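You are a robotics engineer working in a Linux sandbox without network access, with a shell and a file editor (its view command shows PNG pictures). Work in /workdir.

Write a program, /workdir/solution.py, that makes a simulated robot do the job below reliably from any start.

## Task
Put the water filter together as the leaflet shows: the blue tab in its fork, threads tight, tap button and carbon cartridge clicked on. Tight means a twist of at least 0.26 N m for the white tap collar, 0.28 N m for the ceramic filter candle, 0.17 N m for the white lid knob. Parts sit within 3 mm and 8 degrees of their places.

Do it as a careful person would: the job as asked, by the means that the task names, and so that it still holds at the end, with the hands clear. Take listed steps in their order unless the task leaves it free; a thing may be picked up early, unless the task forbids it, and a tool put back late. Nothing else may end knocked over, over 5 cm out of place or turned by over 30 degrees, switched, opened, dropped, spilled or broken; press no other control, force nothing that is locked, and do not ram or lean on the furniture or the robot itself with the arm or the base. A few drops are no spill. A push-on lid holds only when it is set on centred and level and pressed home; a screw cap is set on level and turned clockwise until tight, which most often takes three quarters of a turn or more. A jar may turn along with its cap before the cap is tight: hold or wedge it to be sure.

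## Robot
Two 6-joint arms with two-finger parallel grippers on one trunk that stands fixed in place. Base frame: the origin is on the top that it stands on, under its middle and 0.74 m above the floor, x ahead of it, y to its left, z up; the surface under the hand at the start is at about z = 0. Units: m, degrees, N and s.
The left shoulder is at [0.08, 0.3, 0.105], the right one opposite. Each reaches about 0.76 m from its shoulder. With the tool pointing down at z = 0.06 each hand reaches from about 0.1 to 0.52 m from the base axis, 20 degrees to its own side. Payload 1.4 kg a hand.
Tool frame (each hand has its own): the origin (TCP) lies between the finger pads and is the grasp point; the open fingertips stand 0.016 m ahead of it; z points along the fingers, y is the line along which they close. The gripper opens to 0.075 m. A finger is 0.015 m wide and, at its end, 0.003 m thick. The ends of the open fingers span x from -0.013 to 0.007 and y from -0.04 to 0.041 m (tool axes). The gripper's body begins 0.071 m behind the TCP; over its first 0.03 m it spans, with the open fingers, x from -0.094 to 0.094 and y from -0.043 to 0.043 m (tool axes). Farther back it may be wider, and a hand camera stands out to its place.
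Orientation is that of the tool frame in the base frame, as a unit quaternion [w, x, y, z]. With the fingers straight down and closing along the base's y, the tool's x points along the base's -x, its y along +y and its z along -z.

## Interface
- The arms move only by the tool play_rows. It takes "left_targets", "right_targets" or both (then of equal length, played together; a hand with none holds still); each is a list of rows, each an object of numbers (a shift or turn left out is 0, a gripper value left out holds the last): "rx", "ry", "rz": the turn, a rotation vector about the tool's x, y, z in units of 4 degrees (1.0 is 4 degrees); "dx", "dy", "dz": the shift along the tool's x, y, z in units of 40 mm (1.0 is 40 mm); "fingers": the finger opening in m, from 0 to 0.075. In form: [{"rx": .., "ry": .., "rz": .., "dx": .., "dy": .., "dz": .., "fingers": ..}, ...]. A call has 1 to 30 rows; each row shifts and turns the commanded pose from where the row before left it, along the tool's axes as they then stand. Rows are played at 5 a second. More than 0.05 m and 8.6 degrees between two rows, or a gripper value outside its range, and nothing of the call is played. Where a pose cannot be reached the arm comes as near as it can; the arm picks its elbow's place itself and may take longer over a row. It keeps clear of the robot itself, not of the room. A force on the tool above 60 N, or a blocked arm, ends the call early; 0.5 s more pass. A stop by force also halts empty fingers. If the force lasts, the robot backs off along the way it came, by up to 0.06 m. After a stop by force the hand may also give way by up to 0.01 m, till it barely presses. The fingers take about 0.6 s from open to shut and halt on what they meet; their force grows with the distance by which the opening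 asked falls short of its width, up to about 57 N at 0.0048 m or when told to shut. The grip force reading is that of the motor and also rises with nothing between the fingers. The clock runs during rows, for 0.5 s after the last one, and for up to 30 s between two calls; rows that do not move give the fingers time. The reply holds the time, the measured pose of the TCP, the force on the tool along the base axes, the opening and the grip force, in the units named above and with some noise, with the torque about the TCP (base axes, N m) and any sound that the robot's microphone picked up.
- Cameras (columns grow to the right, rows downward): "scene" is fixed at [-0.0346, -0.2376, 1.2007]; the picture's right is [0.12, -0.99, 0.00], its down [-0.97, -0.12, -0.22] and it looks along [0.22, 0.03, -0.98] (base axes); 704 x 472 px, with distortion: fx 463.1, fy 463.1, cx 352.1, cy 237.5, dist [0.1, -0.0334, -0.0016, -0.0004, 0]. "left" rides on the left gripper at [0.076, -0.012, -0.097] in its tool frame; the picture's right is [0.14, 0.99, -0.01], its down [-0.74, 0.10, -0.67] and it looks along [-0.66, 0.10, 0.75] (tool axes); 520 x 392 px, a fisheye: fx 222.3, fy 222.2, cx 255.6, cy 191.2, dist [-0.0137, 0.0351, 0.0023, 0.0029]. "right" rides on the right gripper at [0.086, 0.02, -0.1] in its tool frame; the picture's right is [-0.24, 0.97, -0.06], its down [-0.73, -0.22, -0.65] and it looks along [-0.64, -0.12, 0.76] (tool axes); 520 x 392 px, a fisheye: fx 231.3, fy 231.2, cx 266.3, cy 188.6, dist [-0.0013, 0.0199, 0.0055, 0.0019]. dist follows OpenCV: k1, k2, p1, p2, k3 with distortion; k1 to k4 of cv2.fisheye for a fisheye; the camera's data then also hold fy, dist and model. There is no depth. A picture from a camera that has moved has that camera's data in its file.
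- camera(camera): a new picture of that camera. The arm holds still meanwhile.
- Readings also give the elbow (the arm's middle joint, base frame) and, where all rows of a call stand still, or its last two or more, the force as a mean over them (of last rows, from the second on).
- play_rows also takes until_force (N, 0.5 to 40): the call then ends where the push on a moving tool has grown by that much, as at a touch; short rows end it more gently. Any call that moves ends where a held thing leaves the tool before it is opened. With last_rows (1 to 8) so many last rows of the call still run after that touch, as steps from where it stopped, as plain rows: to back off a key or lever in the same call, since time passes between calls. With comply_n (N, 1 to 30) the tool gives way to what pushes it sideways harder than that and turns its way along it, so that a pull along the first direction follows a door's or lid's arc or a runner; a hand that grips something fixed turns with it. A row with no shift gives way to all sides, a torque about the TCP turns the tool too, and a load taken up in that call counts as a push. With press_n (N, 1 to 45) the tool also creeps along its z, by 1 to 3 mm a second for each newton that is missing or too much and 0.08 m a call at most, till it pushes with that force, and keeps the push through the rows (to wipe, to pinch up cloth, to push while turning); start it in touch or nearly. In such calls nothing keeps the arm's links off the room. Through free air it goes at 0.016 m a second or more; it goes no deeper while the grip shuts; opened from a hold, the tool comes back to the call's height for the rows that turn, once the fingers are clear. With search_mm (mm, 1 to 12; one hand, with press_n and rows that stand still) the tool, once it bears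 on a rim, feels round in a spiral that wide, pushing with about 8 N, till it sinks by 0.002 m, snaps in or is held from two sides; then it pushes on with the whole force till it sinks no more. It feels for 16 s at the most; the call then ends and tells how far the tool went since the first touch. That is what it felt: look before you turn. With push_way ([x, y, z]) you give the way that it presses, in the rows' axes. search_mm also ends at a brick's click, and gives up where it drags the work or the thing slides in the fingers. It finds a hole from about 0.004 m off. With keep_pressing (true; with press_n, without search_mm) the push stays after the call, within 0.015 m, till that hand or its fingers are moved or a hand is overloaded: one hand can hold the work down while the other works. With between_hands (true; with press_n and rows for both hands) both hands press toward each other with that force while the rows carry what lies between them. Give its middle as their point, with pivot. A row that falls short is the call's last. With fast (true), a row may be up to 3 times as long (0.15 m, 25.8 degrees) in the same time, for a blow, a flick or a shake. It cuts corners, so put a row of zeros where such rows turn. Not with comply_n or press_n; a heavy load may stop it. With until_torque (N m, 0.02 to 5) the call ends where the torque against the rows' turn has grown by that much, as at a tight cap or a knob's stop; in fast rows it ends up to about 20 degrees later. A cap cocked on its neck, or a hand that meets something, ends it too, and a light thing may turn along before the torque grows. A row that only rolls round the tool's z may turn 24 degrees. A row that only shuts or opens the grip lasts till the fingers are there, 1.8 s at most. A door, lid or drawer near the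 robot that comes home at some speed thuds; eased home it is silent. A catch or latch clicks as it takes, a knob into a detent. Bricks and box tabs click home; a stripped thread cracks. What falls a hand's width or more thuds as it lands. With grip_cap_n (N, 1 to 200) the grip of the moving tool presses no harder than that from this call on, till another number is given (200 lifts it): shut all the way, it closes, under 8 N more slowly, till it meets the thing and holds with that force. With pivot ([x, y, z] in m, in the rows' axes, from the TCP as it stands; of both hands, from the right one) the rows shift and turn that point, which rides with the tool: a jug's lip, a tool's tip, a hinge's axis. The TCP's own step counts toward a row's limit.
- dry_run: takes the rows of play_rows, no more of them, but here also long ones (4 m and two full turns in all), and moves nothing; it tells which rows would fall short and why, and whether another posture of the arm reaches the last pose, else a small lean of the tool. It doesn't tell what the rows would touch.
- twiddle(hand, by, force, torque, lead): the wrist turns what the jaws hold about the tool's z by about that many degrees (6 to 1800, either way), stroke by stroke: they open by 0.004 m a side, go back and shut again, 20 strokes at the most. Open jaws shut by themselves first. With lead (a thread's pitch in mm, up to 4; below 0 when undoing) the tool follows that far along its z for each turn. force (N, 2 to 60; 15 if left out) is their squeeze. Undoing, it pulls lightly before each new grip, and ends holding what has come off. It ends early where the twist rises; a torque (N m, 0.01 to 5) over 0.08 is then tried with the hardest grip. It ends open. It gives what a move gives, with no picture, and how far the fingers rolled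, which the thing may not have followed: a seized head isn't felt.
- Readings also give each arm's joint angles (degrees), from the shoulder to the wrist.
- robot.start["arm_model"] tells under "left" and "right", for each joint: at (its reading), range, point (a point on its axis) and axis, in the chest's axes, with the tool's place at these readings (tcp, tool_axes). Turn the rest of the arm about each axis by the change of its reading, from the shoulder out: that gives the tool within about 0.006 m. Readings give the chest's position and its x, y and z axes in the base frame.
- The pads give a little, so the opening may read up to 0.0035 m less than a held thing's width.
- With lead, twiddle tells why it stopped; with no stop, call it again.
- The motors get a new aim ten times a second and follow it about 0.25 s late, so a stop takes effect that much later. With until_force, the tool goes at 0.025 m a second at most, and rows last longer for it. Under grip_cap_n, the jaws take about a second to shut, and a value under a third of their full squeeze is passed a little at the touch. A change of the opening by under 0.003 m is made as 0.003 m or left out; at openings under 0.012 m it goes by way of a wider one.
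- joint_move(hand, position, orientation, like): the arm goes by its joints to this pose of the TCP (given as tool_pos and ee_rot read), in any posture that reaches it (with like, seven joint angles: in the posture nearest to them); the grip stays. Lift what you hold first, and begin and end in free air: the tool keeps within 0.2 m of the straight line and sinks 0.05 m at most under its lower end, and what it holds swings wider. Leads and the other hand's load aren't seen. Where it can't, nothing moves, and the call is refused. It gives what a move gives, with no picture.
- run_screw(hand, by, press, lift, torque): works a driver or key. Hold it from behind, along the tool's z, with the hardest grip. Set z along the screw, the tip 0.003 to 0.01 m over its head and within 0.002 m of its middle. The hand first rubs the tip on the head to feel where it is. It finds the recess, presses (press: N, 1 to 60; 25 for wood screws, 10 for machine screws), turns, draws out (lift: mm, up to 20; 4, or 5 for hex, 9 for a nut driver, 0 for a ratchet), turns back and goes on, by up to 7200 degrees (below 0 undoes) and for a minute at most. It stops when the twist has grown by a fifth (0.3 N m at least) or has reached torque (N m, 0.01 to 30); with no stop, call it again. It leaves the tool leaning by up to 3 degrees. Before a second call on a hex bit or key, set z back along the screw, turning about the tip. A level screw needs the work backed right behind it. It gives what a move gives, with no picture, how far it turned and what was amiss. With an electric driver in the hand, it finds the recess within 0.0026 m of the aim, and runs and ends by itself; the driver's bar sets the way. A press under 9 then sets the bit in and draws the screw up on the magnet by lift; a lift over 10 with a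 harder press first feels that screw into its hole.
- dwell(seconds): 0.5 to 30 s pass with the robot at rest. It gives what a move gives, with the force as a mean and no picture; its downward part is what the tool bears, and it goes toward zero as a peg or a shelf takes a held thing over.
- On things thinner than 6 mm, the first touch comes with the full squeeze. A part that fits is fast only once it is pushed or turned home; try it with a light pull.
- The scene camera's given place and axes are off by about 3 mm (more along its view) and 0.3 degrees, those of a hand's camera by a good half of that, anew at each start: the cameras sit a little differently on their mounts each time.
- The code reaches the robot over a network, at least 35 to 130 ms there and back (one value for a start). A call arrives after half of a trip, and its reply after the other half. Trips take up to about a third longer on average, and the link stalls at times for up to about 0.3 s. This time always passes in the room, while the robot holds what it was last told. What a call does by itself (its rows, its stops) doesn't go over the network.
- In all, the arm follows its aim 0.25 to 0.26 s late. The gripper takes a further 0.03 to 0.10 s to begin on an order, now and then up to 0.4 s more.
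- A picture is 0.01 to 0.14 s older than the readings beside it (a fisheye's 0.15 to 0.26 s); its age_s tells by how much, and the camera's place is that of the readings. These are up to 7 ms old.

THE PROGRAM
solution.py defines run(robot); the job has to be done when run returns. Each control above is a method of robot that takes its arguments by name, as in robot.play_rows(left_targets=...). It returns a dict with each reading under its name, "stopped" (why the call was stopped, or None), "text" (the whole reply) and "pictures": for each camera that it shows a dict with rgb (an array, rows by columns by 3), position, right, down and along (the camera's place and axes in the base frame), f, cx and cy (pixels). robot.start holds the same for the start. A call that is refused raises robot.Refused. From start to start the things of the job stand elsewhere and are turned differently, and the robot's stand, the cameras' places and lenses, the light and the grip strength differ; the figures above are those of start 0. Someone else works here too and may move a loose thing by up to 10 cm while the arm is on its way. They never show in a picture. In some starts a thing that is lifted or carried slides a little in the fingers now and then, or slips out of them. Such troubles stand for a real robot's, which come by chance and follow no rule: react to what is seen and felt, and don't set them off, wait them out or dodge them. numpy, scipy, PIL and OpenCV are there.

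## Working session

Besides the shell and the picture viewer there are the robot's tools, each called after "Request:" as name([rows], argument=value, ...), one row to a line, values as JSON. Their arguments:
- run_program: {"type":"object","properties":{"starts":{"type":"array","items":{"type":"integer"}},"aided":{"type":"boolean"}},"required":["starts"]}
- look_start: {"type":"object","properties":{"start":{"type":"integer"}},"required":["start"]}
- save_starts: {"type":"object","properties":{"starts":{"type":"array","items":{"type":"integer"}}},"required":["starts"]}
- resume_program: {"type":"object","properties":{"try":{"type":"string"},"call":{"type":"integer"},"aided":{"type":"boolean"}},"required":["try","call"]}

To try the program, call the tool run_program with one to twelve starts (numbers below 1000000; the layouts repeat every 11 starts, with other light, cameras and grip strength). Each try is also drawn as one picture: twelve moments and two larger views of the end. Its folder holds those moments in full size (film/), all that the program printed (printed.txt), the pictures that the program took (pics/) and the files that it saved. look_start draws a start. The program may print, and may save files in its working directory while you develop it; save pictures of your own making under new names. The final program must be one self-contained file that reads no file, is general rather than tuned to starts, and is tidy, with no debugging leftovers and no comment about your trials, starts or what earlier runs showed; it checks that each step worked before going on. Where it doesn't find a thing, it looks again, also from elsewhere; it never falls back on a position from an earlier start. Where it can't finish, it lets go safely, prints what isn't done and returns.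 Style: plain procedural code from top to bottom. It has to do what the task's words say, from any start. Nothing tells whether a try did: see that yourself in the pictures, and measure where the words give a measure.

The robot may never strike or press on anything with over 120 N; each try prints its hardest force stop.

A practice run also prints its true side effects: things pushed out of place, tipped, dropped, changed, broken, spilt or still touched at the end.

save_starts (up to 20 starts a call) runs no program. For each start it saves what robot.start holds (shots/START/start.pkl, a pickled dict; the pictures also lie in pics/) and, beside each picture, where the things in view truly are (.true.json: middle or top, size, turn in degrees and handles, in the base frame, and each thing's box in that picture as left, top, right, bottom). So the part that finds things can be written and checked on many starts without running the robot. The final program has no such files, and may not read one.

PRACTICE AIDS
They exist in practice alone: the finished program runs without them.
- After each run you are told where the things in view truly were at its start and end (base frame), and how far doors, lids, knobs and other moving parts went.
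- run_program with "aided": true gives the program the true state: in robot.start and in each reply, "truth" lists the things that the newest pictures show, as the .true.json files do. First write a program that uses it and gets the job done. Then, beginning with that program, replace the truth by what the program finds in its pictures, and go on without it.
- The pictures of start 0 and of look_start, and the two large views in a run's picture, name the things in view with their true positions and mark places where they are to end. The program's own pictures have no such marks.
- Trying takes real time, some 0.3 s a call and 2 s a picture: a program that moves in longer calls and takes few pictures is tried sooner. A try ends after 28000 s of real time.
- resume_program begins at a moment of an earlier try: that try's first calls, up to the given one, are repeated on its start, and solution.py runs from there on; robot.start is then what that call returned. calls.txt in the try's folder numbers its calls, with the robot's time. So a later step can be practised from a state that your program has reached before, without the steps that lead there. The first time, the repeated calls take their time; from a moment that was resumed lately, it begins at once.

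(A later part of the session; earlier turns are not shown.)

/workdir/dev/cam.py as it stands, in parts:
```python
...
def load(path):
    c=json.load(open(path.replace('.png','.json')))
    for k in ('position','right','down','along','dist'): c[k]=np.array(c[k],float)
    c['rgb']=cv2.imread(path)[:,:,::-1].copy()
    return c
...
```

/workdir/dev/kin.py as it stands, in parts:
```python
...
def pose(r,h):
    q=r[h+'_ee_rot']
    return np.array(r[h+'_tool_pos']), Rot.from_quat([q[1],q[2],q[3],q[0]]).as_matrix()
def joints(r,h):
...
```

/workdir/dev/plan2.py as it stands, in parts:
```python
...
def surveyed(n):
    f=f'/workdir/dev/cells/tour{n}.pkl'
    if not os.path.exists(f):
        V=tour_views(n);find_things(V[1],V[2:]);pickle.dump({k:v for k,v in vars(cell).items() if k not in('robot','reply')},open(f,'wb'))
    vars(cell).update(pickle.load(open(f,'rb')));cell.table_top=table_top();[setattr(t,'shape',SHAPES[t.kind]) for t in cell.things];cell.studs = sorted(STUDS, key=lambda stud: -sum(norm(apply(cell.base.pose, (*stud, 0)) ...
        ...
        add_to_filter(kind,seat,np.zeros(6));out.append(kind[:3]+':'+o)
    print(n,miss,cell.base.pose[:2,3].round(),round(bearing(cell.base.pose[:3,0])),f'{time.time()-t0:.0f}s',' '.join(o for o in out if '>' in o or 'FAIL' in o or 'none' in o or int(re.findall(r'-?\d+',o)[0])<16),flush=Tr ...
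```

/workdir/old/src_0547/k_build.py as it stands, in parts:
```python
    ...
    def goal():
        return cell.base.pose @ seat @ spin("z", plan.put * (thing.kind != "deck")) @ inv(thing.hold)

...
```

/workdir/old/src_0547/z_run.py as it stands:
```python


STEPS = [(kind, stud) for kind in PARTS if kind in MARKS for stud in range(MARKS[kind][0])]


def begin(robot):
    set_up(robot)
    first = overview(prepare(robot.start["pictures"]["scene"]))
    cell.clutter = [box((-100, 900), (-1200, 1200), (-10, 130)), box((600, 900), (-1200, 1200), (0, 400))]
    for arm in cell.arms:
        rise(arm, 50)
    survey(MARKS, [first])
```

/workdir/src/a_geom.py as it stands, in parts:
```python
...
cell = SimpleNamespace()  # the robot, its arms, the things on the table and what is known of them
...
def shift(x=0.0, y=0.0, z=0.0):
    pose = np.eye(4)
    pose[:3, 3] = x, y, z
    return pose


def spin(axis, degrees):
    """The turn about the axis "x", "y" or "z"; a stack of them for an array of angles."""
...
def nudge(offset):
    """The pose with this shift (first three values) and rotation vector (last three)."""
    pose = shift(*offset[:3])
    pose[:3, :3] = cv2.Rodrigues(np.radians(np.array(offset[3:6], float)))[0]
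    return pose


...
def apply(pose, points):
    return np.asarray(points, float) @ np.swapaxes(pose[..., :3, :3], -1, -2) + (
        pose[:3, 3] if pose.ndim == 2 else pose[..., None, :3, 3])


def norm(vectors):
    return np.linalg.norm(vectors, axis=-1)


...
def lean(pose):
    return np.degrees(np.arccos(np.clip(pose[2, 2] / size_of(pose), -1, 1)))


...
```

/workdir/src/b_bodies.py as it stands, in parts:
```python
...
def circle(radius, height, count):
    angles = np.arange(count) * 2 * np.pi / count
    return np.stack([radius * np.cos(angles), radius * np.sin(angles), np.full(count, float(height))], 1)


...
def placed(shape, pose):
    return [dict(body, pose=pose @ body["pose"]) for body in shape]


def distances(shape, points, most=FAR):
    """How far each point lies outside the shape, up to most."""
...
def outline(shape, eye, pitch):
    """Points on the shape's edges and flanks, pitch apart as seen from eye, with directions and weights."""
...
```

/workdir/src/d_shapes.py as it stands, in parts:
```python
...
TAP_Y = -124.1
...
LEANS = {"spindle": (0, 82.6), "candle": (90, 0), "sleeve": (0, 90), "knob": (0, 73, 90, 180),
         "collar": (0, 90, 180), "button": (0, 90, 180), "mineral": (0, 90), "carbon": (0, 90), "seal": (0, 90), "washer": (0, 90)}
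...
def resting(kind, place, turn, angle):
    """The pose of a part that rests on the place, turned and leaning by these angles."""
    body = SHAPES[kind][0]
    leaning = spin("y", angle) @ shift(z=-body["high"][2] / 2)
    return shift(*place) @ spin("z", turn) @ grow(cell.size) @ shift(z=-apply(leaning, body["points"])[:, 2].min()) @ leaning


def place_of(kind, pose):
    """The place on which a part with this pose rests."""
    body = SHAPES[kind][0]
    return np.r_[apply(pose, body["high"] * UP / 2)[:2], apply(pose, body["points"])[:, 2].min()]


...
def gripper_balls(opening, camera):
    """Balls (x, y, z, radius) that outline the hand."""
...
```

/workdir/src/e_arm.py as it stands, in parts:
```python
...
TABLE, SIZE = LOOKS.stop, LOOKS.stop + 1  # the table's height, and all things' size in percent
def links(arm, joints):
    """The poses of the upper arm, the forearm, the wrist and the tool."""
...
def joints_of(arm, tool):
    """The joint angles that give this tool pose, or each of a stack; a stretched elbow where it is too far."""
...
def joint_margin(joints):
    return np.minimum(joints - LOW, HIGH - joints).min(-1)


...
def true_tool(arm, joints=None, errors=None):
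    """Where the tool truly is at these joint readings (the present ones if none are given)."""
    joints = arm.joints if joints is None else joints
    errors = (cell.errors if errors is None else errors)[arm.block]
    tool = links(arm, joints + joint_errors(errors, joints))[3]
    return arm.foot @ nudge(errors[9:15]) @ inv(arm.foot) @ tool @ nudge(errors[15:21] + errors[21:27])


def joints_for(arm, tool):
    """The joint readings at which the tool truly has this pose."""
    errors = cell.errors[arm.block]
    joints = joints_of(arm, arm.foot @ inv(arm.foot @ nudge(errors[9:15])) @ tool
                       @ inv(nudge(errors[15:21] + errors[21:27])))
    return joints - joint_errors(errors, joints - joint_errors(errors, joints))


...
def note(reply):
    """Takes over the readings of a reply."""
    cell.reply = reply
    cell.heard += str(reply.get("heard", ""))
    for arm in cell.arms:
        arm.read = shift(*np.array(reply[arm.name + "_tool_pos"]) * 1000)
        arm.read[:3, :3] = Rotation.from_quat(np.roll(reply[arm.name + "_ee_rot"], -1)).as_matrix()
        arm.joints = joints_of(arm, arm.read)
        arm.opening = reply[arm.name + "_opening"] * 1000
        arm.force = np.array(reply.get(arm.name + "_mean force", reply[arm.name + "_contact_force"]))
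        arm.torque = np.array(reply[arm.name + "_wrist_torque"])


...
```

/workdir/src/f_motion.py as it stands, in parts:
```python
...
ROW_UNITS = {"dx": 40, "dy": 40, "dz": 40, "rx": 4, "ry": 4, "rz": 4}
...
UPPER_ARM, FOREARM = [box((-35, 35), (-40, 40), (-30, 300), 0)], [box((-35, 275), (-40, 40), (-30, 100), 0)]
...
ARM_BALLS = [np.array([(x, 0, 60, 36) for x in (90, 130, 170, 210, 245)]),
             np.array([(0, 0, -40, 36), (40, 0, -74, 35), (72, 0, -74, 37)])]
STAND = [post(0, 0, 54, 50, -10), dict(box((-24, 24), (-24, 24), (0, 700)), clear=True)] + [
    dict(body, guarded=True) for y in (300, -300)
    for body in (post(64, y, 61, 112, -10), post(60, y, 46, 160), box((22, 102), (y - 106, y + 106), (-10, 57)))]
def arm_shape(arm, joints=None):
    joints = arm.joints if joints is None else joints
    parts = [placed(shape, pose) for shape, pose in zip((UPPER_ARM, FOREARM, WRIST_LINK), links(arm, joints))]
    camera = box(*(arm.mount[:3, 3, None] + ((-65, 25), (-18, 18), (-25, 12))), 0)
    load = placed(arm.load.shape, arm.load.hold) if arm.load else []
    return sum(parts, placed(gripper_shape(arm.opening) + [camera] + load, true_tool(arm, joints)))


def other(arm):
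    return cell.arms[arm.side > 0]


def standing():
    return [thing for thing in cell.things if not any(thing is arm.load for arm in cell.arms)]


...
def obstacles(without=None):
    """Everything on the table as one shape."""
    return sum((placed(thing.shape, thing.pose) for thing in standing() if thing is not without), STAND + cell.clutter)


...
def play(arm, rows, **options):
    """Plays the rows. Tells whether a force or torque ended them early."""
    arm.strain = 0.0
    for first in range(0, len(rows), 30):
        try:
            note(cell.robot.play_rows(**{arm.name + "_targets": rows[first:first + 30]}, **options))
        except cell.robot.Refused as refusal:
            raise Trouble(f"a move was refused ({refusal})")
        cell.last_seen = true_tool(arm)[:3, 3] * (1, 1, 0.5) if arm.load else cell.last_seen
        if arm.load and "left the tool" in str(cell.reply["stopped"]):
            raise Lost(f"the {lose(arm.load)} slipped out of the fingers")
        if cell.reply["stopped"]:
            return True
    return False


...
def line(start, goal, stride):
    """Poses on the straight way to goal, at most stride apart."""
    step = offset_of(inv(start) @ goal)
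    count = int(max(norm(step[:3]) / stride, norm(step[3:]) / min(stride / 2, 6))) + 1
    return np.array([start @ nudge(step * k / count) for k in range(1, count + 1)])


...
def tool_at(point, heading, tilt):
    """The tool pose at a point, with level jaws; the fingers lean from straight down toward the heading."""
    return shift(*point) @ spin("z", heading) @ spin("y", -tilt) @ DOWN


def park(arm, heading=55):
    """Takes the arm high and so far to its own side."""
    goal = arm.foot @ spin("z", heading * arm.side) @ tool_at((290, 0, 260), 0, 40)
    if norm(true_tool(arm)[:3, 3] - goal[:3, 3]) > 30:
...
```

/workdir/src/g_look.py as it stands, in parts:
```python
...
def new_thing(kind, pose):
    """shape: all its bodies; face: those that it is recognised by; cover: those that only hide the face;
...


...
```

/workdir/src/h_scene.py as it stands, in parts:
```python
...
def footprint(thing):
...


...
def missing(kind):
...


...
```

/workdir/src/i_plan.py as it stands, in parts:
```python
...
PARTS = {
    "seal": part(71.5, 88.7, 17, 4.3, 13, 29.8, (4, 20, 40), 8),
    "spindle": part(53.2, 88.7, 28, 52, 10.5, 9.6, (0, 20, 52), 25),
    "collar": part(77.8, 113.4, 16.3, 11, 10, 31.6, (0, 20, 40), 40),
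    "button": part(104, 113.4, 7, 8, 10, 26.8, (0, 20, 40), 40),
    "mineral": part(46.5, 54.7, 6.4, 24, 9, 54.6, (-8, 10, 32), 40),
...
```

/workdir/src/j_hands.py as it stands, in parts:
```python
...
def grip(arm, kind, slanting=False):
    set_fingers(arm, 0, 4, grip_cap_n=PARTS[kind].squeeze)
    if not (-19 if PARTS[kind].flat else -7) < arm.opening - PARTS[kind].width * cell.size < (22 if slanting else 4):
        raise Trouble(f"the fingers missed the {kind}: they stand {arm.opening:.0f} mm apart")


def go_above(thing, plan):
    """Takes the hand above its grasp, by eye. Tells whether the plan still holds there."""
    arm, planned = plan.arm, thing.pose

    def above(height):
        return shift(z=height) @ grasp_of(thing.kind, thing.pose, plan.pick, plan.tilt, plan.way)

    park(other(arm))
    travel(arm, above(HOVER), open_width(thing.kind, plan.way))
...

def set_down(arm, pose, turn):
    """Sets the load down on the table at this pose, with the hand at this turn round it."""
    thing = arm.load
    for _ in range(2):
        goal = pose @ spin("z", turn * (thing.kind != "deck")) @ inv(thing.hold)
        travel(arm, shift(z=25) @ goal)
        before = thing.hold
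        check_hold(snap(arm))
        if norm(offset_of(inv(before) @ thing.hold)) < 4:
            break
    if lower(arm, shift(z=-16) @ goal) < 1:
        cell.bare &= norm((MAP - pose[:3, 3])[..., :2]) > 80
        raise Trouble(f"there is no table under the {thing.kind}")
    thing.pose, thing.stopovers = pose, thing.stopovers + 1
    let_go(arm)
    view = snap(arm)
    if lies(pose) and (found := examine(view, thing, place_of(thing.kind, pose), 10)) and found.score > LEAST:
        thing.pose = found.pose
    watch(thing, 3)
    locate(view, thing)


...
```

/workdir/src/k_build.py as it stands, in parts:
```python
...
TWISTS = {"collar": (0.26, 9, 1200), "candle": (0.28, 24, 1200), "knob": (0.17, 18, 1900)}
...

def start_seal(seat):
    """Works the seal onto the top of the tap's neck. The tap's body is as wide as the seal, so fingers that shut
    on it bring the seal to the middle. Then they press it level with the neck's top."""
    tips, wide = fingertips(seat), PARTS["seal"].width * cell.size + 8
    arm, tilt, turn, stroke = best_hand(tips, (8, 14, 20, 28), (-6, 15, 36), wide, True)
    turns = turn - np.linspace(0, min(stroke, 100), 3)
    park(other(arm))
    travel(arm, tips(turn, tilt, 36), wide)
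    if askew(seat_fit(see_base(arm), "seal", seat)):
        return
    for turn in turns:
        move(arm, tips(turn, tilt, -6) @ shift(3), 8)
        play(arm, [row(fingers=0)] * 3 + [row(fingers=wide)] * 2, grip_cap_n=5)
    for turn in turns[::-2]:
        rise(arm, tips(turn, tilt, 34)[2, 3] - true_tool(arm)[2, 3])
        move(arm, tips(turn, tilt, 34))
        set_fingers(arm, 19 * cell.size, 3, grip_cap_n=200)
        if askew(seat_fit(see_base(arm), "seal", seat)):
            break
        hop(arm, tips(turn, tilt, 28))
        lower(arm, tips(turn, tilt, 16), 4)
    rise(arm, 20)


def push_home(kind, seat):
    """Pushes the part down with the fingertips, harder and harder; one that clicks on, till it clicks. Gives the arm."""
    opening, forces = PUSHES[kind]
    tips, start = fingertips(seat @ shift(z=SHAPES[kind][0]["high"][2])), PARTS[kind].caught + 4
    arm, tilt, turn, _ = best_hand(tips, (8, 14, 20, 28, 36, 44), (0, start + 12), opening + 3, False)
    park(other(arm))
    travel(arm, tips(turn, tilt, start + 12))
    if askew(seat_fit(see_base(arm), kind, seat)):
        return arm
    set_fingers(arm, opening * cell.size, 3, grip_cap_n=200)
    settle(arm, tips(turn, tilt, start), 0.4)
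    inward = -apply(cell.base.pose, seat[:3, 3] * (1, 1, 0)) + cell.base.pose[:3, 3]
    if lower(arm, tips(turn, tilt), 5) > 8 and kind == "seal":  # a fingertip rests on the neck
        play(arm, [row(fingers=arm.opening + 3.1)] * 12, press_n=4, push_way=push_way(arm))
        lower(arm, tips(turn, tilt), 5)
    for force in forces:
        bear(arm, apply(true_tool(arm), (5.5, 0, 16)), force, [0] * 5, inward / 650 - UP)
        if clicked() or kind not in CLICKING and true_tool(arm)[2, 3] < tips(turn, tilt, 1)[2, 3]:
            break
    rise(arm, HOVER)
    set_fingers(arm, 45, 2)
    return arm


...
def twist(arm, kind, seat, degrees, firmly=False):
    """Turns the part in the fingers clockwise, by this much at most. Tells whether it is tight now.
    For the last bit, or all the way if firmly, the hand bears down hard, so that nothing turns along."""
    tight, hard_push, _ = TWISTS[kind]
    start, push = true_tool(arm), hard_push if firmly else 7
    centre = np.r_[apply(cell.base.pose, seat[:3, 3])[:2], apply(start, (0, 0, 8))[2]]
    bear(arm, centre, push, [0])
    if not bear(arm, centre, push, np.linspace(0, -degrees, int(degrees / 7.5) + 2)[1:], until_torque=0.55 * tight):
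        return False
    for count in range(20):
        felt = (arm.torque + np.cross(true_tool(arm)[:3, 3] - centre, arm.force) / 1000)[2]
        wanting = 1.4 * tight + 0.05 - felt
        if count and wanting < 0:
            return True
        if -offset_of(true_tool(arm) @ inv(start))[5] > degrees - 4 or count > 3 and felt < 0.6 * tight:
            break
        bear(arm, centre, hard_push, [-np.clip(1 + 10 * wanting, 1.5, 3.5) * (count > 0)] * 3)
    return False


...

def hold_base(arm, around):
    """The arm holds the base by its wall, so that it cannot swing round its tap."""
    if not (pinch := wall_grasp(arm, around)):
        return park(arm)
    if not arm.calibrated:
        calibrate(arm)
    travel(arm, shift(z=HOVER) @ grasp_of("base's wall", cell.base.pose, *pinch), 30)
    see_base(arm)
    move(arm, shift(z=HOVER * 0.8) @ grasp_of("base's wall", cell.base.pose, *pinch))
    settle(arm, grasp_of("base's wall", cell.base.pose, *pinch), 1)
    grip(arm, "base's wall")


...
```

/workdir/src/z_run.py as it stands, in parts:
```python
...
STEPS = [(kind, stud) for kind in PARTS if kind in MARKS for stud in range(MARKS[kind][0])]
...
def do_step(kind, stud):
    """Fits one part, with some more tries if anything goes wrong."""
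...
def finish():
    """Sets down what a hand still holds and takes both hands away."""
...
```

```bash
cd /workdir && cat > dev/fake.py <<'E'
# whole job on a kinematic stand-in: python3 dev/fake.py seed0 seed1
import os;os.environ['OMP_NUM_THREADS']=os.environ['OPENBLAS_NUM_THREADS']='1'
__name__='x';exec(open('/workdir/dev/plan2.py').read());cv2.setNumThreads(1)
import traceback,builtins
LAY=[54,45,28,53,35,18,38,36,30,44,59]
STIFFNESS=STIFFNESS*1e4
S=SimpleNamespace()
def callers():
    f=sys._getframe(2);o=[]
    while f: o.append(f);f=f.f_back
    return {f.f_code.co_name:f for f in o[::-1]},[f.f_code.co_name for f in o]
_D={}
def dense(shape,key):
    if key not in _D:
        p=np.concatenate([outline(shape,e,7e-4)[0] for e in circle(1e4,1e3,24)[:12]]);_D[key]=p[np.unique(np.round(p/7),axis=0,return_index=True)[1]]
    return _D[key]
def check(arm,Q,ops):
    fr,names=callers();where='/'.join(n for n in names[1:5] if n not in('play','move','play_rows','do_step','job'))
    T=true_tool(arm,Q);b=gripper_balls(max(ops),arm.mount[:3,3]) if 'travel' not in names else gripper_balls(min(ops),arm.mount[:3,3])
    G={'hand':(apply(T,b[:,:3]),b[:,3])}
    for n,P,b in zip(('fore','wrist'),links(arm,Q)[1:3],ARM_BALLS): G[n]=(apply(P,b[:,:3]),b[:,3]-4)
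    G['upper']=(apply(links(arm,Q)[0],np.array([(0,0,z) for z in(120,180,230,280.)])),np.full(4,38.))
    if arm.load: G['load']=(apply(T@arm.load.hold,dense(arm.load.shape,arm.load.kind)),0)
    target=[fr[n].f_locals['thing'] for n in('take','set_down','drag') if n in fr]
    O=[(t.kind,placed(cell.built if t is cell.base and 'travel' not in names else t.shape,t.pose)) for t in standing() if 'travel' in names or not any(t is x for x in target)]
    O+=[('other',arm_shape(other(arm))),('low',cell.clutter[:1]),('tall',cell.clutter[1:]),('pole',STAND[:2])]
    for g,(p,r) in G.items():
        for n,sh in O+[('self',arm_shape(arm)[-4:-3]+STAND[2:])]*(g=='load' and len(Q)<3)+[('feet',[dict(b,guarded=False) for b in STAND[2:]])]*(g=='load'):
            d=(distances(sh,p)-r).min();lim=-0.5
            if 'travel' in names: lim=1
            elif n=='base' and (g=='load' and 'set_down' not in names or g=='hand' and ('hold_base' in names or 'start_seal' in names or 'let_go' in names)): lim=-99
            if d<lim: k=(S.step,where,g,n);S.hits[k]=min(S.hits.get(k,99),round(float(d)))
    if arm.load:
        p=G['load'][0];d=min(distances(placed(UPPER_ARM,links(arm,q)[0])+placed(FOREARM,links(arm,q)[1]),pp).min() for q,pp in zip(Q,p))
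        if d<3: S.hits[(S.step,where,'load','own arm')]=round(float(d))
class Fake:
    class Refused(Exception): pass
    def reply(s,stopped=None,heard='',torque=0):
        o=dict(stopped=stopped,heard=heard,text='')
        for a in cell.arms:
            P=S.pose[a.name];o.update({a.name+'_tool_pos':P[:3,3]/1000,a.name+'_ee_rot':np.roll(Rotation.from_matrix(P[:3,:3]).as_quat(),1),a.name+'_opening':S.open[a.name]/1000,a.name+'_contact_force':[0,0,0],a.name+'_wrist_torque':[0,0,torque]})
        return o
    def dry_run(s,**k): return dict(text='')
    def play_rows(s,left_targets=None,right_targets=None,**k):
        arm=cell.arms[left_targets is None];rows=left_targets or right_targets;fr,names=callers();Q=[];ops=[S.open[arm.name]];stopped=None;S.calls+=1
        if not rows: raise s.Refused('no rows')
        for r in rows:
            off=np.array([r.get(q,0)*u for q,u in ROW_UNITS.items()])
            if norm(off[:3])>50*(1+2*k.get('fast',0)) or norm(off[3:])>8.6*(1+2*k.get('fast',0)): raise s.Refused('long row')
            S.pose[arm.name]=S.pose[arm.name]@nudge(off);Q.append(joints_of(arm,S.pose[arm.name]))
            if 'fingers' in r:
                o=r['fingers']*1000
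                if 'grip' in fr: o=PARTS[fr['grip'].f_locals['kind']].width*cell.size-1
                if 'screw' in fr and 'grip_cap_n' in k and 'grip' not in fr: o+=7
                S.open[arm.name]=o;ops.append(o)
            if arm.load and ('travel' in fr or 'take' in fr) and S.rng.random()<S.slip:
                t=arm.load;p=place_of(t.kind,true_tool(arm,Q[-1])@t.hold)*(1,1,0);S.fallen=(t,p);stopped='the held thing left the tool';S.slip*=0.5;break
        check(arm,np.array(Q),ops)
        if 'until_torque' in k:
            S.turned+=7.5*len(rows);stopped='torque' if S.turned>200 else None
        return s.reply(stopped,'click'*(k.get('press_n',0)>20),1.0*(S.turned>200))
def sink(arm,d):
    Q=joints_for(arm,line(true_tool(arm),shift(z=-d)@true_tool(arm),5.))
    if joint_margin(Q).min()<-2: S.hits[(S.step,'sink','joint','limit')]=round(joint_margin(Q).min())
    check(arm,Q,[arm.opening]);S.pose[arm.name]=links(arm,Q[-1])[3];note(cell.robot.reply());return d
def lower(arm,goal,force=4):
    who=sys._getframe(1).f_code.co_name
    rest={'set_down':16,'take':6,'drag':6,'put_in':17,'start_seal':1,'push_home':0}[who] if who!='peck' else 0.45*PARTS[arm.load.kind].caught*(arm.load.kind in TWISTS)
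    sink(arm,true_tool(arm)[2,3]-goal[2,3]-rest);return rest
def press(arm,f,rows): return sink(arm,90)
def snap(arm): return SimpleNamespace(arm=arm,pose=true_tool(arm)@arm.mount)
OK=SimpleNamespace(score=0.8)
def free_pose(t,p,spread,angle):
    for k in range(400):
        q=p+np.r_[S.rng.normal(size=2)*spread*(1+k/60),0];q[2]=cell.errors[TABLE];P=resting(t.kind,q,S.rng.uniform(0,360),angle)
        if distances(obstacles(t),apply(P,dense(t.shape,t.kind))).min()>6 and distances(cell.table_top,q[None])[0]<10 and q[0]>50 and all(norm(q[:2]-footprint(i)[0])>max(footprint(i)[1],footprint(t)[1]) for i in standing() if i is not t): return P
    return t.pose
def locate(view,t):
    if t is not cell.base and S.rng.random()<S.moved and sys._getframe(1).f_code.co_name=='go_above':
        t.pose=free_pose(t,place_of(t.kind,t.pose),45,min(LEANS.get(t.kind,(0,)),key=lambda a:abs(a-lean(t.pose))));S.moved=0;S.log.append(f'moved {t.kind}{t.pose[:2,3].round()}')
    return OK
def check_hold(view):
    t=view.arm.load
    if t.hold is t.grasped: t.hold=nudge(S.rng.normal(size=6)*(1,.3,1,.5,1.5,.5))@t.grasped
    return OK
def examine(*a): return None
def seat_fit(*a): return np.zeros(6)
def find_again(kinds):
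    for a in cell.arms: park(a,105)
    if S.fallen:
        t,p=S.fallen;S.fallen=None;n=new_thing(t.kind,t.pose);a=S.rng.choice(LEANS.get(t.kind,(0,)))*(not PARTS[t.kind].flat);n.pose=free_pose(n,p,20,a);cell.things.append(n);S.log.append(f'fell {n.pose[:2,3].round()} {a}')
    for kind in kinds:
        if missing(kind):
            t=[t for t in cell.mistaken if t.kind==kind][-1];cell.things.append(new_thing(kind,t.pose))
        cell.toppled=set()
_best_drag=best_drag;_drag=drag
def best_drag(t): S.drag=_best_drag(t);return S.drag
def drag(t):
    _drag(t);S.log.append(f'drag{t.pose[:2,3].round()} l{lean(t.pose):.0f} {bool(S.drag)}')
    if S.drag: t.pose=shift(*S.drag[2])@t.pose
def print(*a): S.log.append(' '.join(map(str,a)).replace('slipped out of the fingers','slip'))
def job(seed):
    n=LAY[seed%11];surveyed(n);t0=time.time()
    vars(S).update(rng=np.random.default_rng(seed),hits={},log=[],pose={},open={},slip=0.004,moved=0.04,fallen=None,turned=0,calls=0,step='')
    for a in cell.arms: S.pose[a.name]=links(a,joints_for(a,a.foot@spin("z",105*a.side)@tool_at((290,0,260),0,40)))[3];S.open[a.name]=0;a.shunned=[]
    for t in cell.things: t.pose=shift(*S.rng.normal(size=2)*1.5)@t.pose
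    cell.robot=Fake();note(cell.robot.reply());res='ok'
    try:
        for kind,stud in STEPS:
            S.step=kind;S.turned=0;do_step(kind,stud)
            if kind=='collar': cell.base.pose=cell.base.pose@shift(0,TAP_Y)@spin('z',-S.rng.uniform(0,8))@shift(0,-TAP_Y)
            if kind=='candle': cell.base.pose=cell.base.pose@spin('z',-S.rng.uniform(0,4))
        finish()
    except Trouble as e: res='FAILED'
    except Exception: res='CRASH '+traceback.format_exc()[-700:]
    log=[l for i,l in enumerate(S.log) if l not in S.log[:i]]
    builtins.print(seed,f'L{n}',res,f'{time.time()-t0:.0f}s','; '.join(log),'|',' '.join(':'.join(k)+f'={v}' for k,v in S.hits.items()),flush=True)
for seed in eval(sys.argv[1]): job(seed)
E
(timeout 550 python3 dev/fake.py "range(0,12,2)" > /tmp/a.txt 2>&1 & timeout 550 python3 dev/fake.py "range(1,12,2)" > /tmp/b.txt 2>&1; wait); cat /tmp/a.txt /tmp/b.txt | cut -c1-900
```

```text
0 L54 FAILED 27s collar: the collar does not get tight | 
2 L28 FAILED 24s collar: the collar does not get tight | collar:travel/screw/fasten:wrist:other=-13 collar:screw/fasten:wrist:other=-13 collar:bear/twist/screw:wrist:other=-13 collar:rise/screw/fasten:wrist:other=-13 collar:set_fingers/lift_hands/recover:wrist:other=-13 collar:rise/lift_hands/recover:wrist:other=-13
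4 L35 FAILED 31s collar: the collar does not get tight | collar:rise/take/fetch:load:feet=-2
6 L38 FAILED 25s collar: the collar does not get tight | 
8 L30 FAILED 26s collar: the collar does not get tight | 
10 L59 FAILED 26s moved collar[360. 418.]; collar: the collar does not get tight | 
1 L45 FAILED 28s collar: the collar does not get tight | collar:rise/take/fetch:load:feet=-2
3 L53 FAILED 49s collar: the collar does not get tight | 
5 L18 FAILED 34s collar: the collar slip; fell [302. 325.] 180; collar: the collar does not get tight | 
7 L36 FAILED 28s collar: the collar does not get tight | seal:rise/take/fetch:load:feet=-2 collar:travel/screw/fasten:wrist:other=-27 collar:screw/fasten:wrist:other=-27 collar:bear/twist/screw:wrist:other=-20 collar:rise/screw/fasten:wrist:other=-27 collar:set_fingers/lift_hands/recover:wrist:other=-27 collar:rise/lift_hands/recover:wrist:other=-27 collar:set_fingers/lift_hands/recover:fore:other=-3 collar:rise/lift_hands/recover:fore:other=-2 collar:rise/lift_hands/recover:upper:other=-4 collar:travel/park/find_again:wrist:other=-4
9 L44 FAILED 23s collar: the collar does not get tight | 
11 L54 FAILED 29s moved seal[495. 308.]; collar: the collar does not get tight | 
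```

```bash
cd /workdir && python3 - <<'E'
s=open('/workdir/dev/fake.py').read()
s=s.replace("        if not rows: raise","        if 'until_torque' in k and S.turned+7.5*len(rows)>200: rows=rows[:1];S.turned=999\n        if not rows: raise")
s=s.replace("            if 'travel' in names: lim=1\n","            if 'travel' in names: lim=1\n            elif n=='feet': lim=-5\n")
s=s.replace("for seed in eval(sys.argv[1]): job(seed)","exec(sys.argv[2]) if sys.argv[2:] else 0\nfor seed in eval(sys.argv[1]): job(seed)")
open('/workdir/dev/fake.py','w').write(s)
E
(timeout 570 python3 dev/fake.py "range(0,12,2)" > /tmp/a.txt 2>&1 & timeout 570 python3 dev/fake.py "range(1,12,2)" > /tmp/b.txt 2>&1; wait); cat /tmp/a.txt /tmp/b.txt | cut -c1-700
```

```text
0 L54 ok 49s washer: the washer slip; fell [306. 472.] 0 | washer:lower/peck/put_in/place:hand:base=-3
2 L28 ok 57s moved tank[441. 213.] | collar:travel/screw/fasten:wrist:other=-13 collar:screw/fasten:wrist:other=-13 collar:bear/twist/screw:wrist:other=-13 collar:set_fingers/let_go/screw:wrist:other=-8 collar:rise/let_go/screw:wrist:other=-8 washer:lower/peck/put_in/place:hand:base=-1
4 L35 ok 74s washer: the washer slip; fell [492.  23.] 0; drag[492.  23.] l0 True; washer: the washer lay where no hand could grip it; candle: no free way for the left arm; moved sleeve[122. 159.] | washer:lower/peck/put_in/place:hand:base=-3
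6 L38 ok 32s tank: the tank slip; fell [195. 128.] 0 | washer:lower/peck/put_in/place:hand:base=-2
8 L30 ok 39s candle: the candle slip; fell [228.  -8.] 90; moved sleeve[ 286. -243.] | 
10 L59 ok 33s moved collar[360. 418.]; candle: the candle slip; fell [389. 282.] 90 | washer:lower/peck/put_in/place:hand:base=-1
1 L45 ok 46s moved washer[ 156. -309.]; washer: the washer slip; fell [ 320. -179.] 0 | washer:take/fetch:hand:base=-1
3 L53 ok 30s deck: the deck slip; fell [428.   6.] 0 | washer:lower/peck/put_in/place:hand:base=-1
5 L18 FAILED 46s collar: the collar slip; fell [302. 325.] 180; button: the button slip; fell [287. 235.] 90; drag[287. 235.] l90 False; button: the button lay where no hand could grip it | 
7 L36 ok 46s lid: the lid slip; fell [ 374. -245.] 0 | collar:travel/screw/fasten:wrist:other=-27 collar:screw/fasten:wrist:other=-27 collar:bear/twist/screw:wrist:other=-20 collar:set_fingers/let_go/screw:wrist:other=-16 collar:rise/let_go/screw:wrist:other=-16 washer:lower/peck/put_in/place:hand:base=-1
9 L44 FAILED 42s candle: the candle slip; fell [525. -95.] 90; drag[525. -95.] l90 False; candle: the candle lay where no hand could grip it | 
11 L54 ok 48s moved seal[495. 308.] | washer:lower/peck/put_in/place:hand:base=-1
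```

```bash
cd /workdir && ls && wc -l src/*.py && cat dev/fake.py | head -250
```

```text
__pycache__
dev
exp
old
pics
runs
shots
solution.py
src
start0
    92 src/a_geom.py
   124 src/b_bodies.py
   172 src/c_vision.py
    91 src/d_shapes.py
   120 src/e_arm.py
   230 src/f_motion.py
   155 src/g_look.py
   371 src/h_scene.py
   255 src/i_plan.py
    99 src/i_search.py
   178 src/j_hands.py
   369 src/k_build.py
    97 src/z_run.py
  2353 total
# whole job on a kinematic stand-in: python3 dev/fake.py seed0 seed1
import os;os.environ['OMP_NUM_THREADS']=os.environ['OPENBLAS_NUM_THREADS']='1'
__name__='x';exec(open('/workdir/dev/plan2.py').read());cv2.setNumThreads(1)
import traceback,builtins
LAY=[54,45,28,53,35,18,38,36,30,44,59]
STIFFNESS=STIFFNESS*1e4
S=SimpleNamespace()
def callers():
    f=sys._getframe(2);o=[]
    while f: o.append(f);f=f.f_back
    return {f.f_code.co_name:f for f in o[::-1]},[f.f_code.co_name for f in o]
_D={}
def dense(shape,key):
    if key not in _D:
        p=np.concatenate([outline(shape,e,7e-4)[0] for e in circle(1e4,1e3,24)[:12]]);_D[key]=p[np.unique(np.round(p/7),axis=0,return_index=True)[1]]
    return _D[key]
def check(arm,Q,ops):
    fr,names=callers();where='/'.join(n for n in names[1:5] if n not in('play','move','play_rows','do_step','job'))
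    T=true_tool(arm,Q);b=gripper_balls(max(ops),arm.mount[:3,3]) if 'travel' not in names else gripper_balls(min(ops),arm.mount[:3,3])
    G={'hand':(apply(T,b[:,:3]),b[:,3])}
    for n,P,b in zip(('fore','wrist'),links(arm,Q)[1:3],ARM_BALLS): G[n]=(apply(P,b[:,:3]),b[:,3]-4)
    G['upper']=(apply(links(arm,Q)[0],np.array([(0,0,z) for z in(120,180,230,280.)])),np.full(4,38.))
    if arm.load: G['load']=(apply(T@arm.load.hold,dense(arm.load.shape,arm.load.kind)),0)
    target=[fr[n].f_locals['thing'] for n in('take','set_down','drag') if n in fr]
    O=[(t.kind,placed(cell.built if t is cell.base and 'travel' not in names else t.shape,t.pose)) for t in standing() if 'travel' in names or not any(t is x for x in target)]
    O+=[('other',arm_shape(other(arm))),('low',cell.clutter[:1]),('tall',cell.clutter[1:]),('pole',STAND[:2])]
    for g,(p,r) in G.items():
        for n,sh in O+[('self',arm_shape(arm)[-4:-3]+STAND[2:])]*(g=='load' and len(Q)<3)+[('feet',[dict(b,guarded=False) for b in STAND[2:]])]*(g=='load'):
            d=(distances(sh,p)-r).min();lim=-0.5
            if 'travel' in names: lim=1
            elif n=='feet': lim=-5
            elif n=='base' and (g=='load' and 'set_down' not in names or g=='hand' and ('hold_base' in names or 'start_seal' in names or 'let_go' in names)): lim=-99
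            if d<lim: k=(S.step,where,g,n);S.hits[k]=min(S.hits.get(k,99),round(float(d)))
    if arm.load:
        p=G['load'][0];d=min(distances(placed(UPPER_ARM,links(arm,q)[0])+placed(FOREARM,links(arm,q)[1]),pp).min() for q,pp in zip(Q,p))
        if d<3: S.hits[(S.step,where,'load','own arm')]=round(float(d))
class Fake:
    class Refused(Exception): pass
    def reply(s,stopped=None,heard='',torque=0):
        o=dict(stopped=stopped,heard=heard,text='')
        for a in cell.arms:
            P=S.pose[a.name];o.update({a.name+'_tool_pos':P[:3,3]/1000,a.name+'_ee_rot':np.roll(Rotation.from_matrix(P[:3,:3]).as_quat(),1),a.name+'_opening':S.open[a.name]/1000,a.name+'_contact_force':[0,0,0],a.name+'_wrist_torque':[0,0,torque]})
        return o
    def dry_run(s,**k): return dict(text='')
    def play_rows(s,left_targets=None,right_targets=None,**k):
        arm=cell.arms[left_targets is None];rows=left_targets or right_targets;fr,names=callers();Q=[];ops=[S.open[arm.name]];stopped=None;S.calls+=1
        if 'until_torque' in k and S.turned+7.5*len(rows)>200: rows=rows[:1];S.turned=999
        if not rows: raise s.Refused('no rows')
        for r in rows:
            off=np.array([r.get(q,0)*u for q,u in ROW_UNITS.items()])
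            if norm(off[:3])>50*(1+2*k.get('fast',0)) or norm(off[3:])>8.6*(1+2*k.get('fast',0)): raise s.Refused('long row')
            S.pose[arm.name]=S.pose[arm.name]@nudge(off);Q.append(joints_of(arm,S.pose[arm.name]))
            if 'fingers' in r:
                o=r['fingers']*1000
                if 'grip' in fr: o=PARTS[fr['grip'].f_locals['kind']].width*cell.size-1
                if 'screw' in fr and 'grip_cap_n' in k and 'grip' not in fr: o+=7
                S.open[arm.name]=o;ops.append(o)
            if arm.load and ('travel' in fr or 'take' in fr) and S.rng.random()<S.slip:
                t=arm.load;p=place_of(t.kind,true_tool(arm,Q[-1])@t.hold)*(1,1,0);S.fallen=(t,p);stopped='the held thing left the tool';S.slip*=0.5;break
        check(arm,np.array(Q),ops)
        if 'until_torque' in k:
            S.turned+=7.5*len(rows);stopped='torque' if S.turned>200 else None
        return s.reply(stopped,'click'*(k.get('press_n',0)>20),1.0*(S.turned>200))
def sink(arm,d):
    Q=joints_for(arm,line(true_tool(arm),shift(z=-d)@true_tool(arm),5.))
    if joint_margin(Q).min()<-2: S.hits[(S.step,'sink','joint','limit')]=round(joint_margin(Q).min())
    check(arm,Q,[arm.opening]);S.pose[arm.name]=links(arm,Q[-1])[3];note(cell.robot.reply());return d
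def lower(arm,goal,force=4):
    who=sys._getframe(1).f_code.co_name
    rest={'set_down':16,'take':6,'drag':6,'put_in':17,'start_seal':1,'push_home':0}[who] if who!='peck' else 0.45*PARTS[arm.load.kind].caught*(arm.load.kind in TWISTS)
    sink(arm,true_tool(arm)[2,3]-goal[2,3]-rest);return rest
def press(arm,f,rows): return sink(arm,90)
def snap(arm): return SimpleNamespace(arm=arm,pose=true_tool(arm)@arm.mount)
OK=SimpleNamespace(score=0.8)
def free_pose(t,p,spread,angle):
    for k in range(400):
        q=p+np.r_[S.rng.normal(size=2)*spread*(1+k/60),0];q[2]=cell.errors[TABLE];P=resting(t.kind,q,S.rng.uniform(0,360),angle)
        if distances(obstacles(t),apply(P,dense(t.shape,t.kind))).min()>6 and distances(cell.table_top,q[None])[0]<10 and q[0]>50 and all(norm(q[:2]-footprint(i)[0])>max(footprint(i)[1],footprint(t)[1]) for i in standing() if i is not t): return P
    return t.pose
def locate(view,t):
    if t is not cell.base and S.rng.random()<S.moved and sys._getframe(1).f_code.co_name=='go_above':
        t.pose=free_pose(t,place_of(t.kind,t.pose),45,min(LEANS.get(t.kind,(0,)),key=lambda a:abs(a-lean(t.pose))));S.moved=0;S.log.append(f'moved {t.kind}{t.pose[:2,3].round()}')
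    return OK
def check_hold(view):
    t=view.arm.load
    if t.hold is t.grasped: t.hold=nudge(S.rng.normal(size=6)*(1,.3,1,.5,1.5,.5))@t.grasped
    return OK
def examine(*a): return None
def seat_fit(*a): return np.zeros(6)
def find_again(kinds):
    for a in cell.arms: park(a,105)
    if S.fallen:
        t,p=S.fallen;S.fallen=None;n=new_thing(t.kind,t.pose);a=S.rng.choice(LEANS.get(t.kind,(0,)))*(not PARTS[t.kind].flat);n.pose=free_pose(n,p,20,a);cell.things.append(n);S.log.append(f'fell {n.pose[:2,3].round()} {a}')
    for kind in kinds:
        if missing(kind):
            t=[t for t in cell.mistaken if t.kind==kind][-1];cell.things.append(new_thing(kind,t.pose))
        cell.toppled=set()
_best_drag=best_drag;_drag=drag
def best_drag(t): S.drag=_best_drag(t);return S.drag
def drag(t):
    _drag(t);S.log.append(f'drag{t.pose[:2,3].round()} l{lean(t.pose):.0f} {bool(S.drag)}')
    if S.drag: t.pose=shift(*S.drag[2])@t.pose
def print(*a): S.log.append(' '.join(map(str,a)).replace('slipped out of the fingers','slip'))
def job(seed):
    n=LAY[seed%11];surveyed(n);t0=time.time()
    vars(S).update(rng=np.random.default_rng(seed),hits={},log=[],pose={},open={},slip=0.004,moved=0.04,fallen=None,turned=0,calls=0,step='')
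    for a in cell.arms: S.pose[a.name]=links(a,joints_for(a,a.foot@spin("z",105*a.side)@tool_at((290,0,260),0,40)))[3];S.open[a.name]=0;a.shunned=[]
    for t in cell.things: t.pose=shift(*S.rng.normal(size=2)*1.5)@t.pose
    cell.robot=Fake();note(cell.robot.reply());res='ok'
    try:
        for kind,stud in STEPS:
            S.step=kind;S.turned=0;do_step(kind,stud)
            if kind=='collar': cell.base.pose=cell.base.pose@shift(0,TAP_Y)@spin('z',-S.rng.uniform(0,8))@shift(0,-TAP_Y)
            if kind=='candle': cell.base.pose=cell.base.pose@spin('z',-S.rng.uniform(0,4))
        finish()
    except Trouble as e: res='FAILED'
    except Exception: res='CRASH '+traceback.format_exc()[-700:]
    log=[l for i,l in enumerate(S.log) if l not in S.log[:i]]
    builtins.print(seed,f'L{n}',res,f'{time.time()-t0:.0f}s','; '.join(log),'|',' '.join(':'.join(k)+f'={v}' for k,v in S.hits.items()),flush=True)
exec(sys.argv[2]) if sys.argv[2:] else 0
for seed in eval(sys.argv[1]): job(seed)
```

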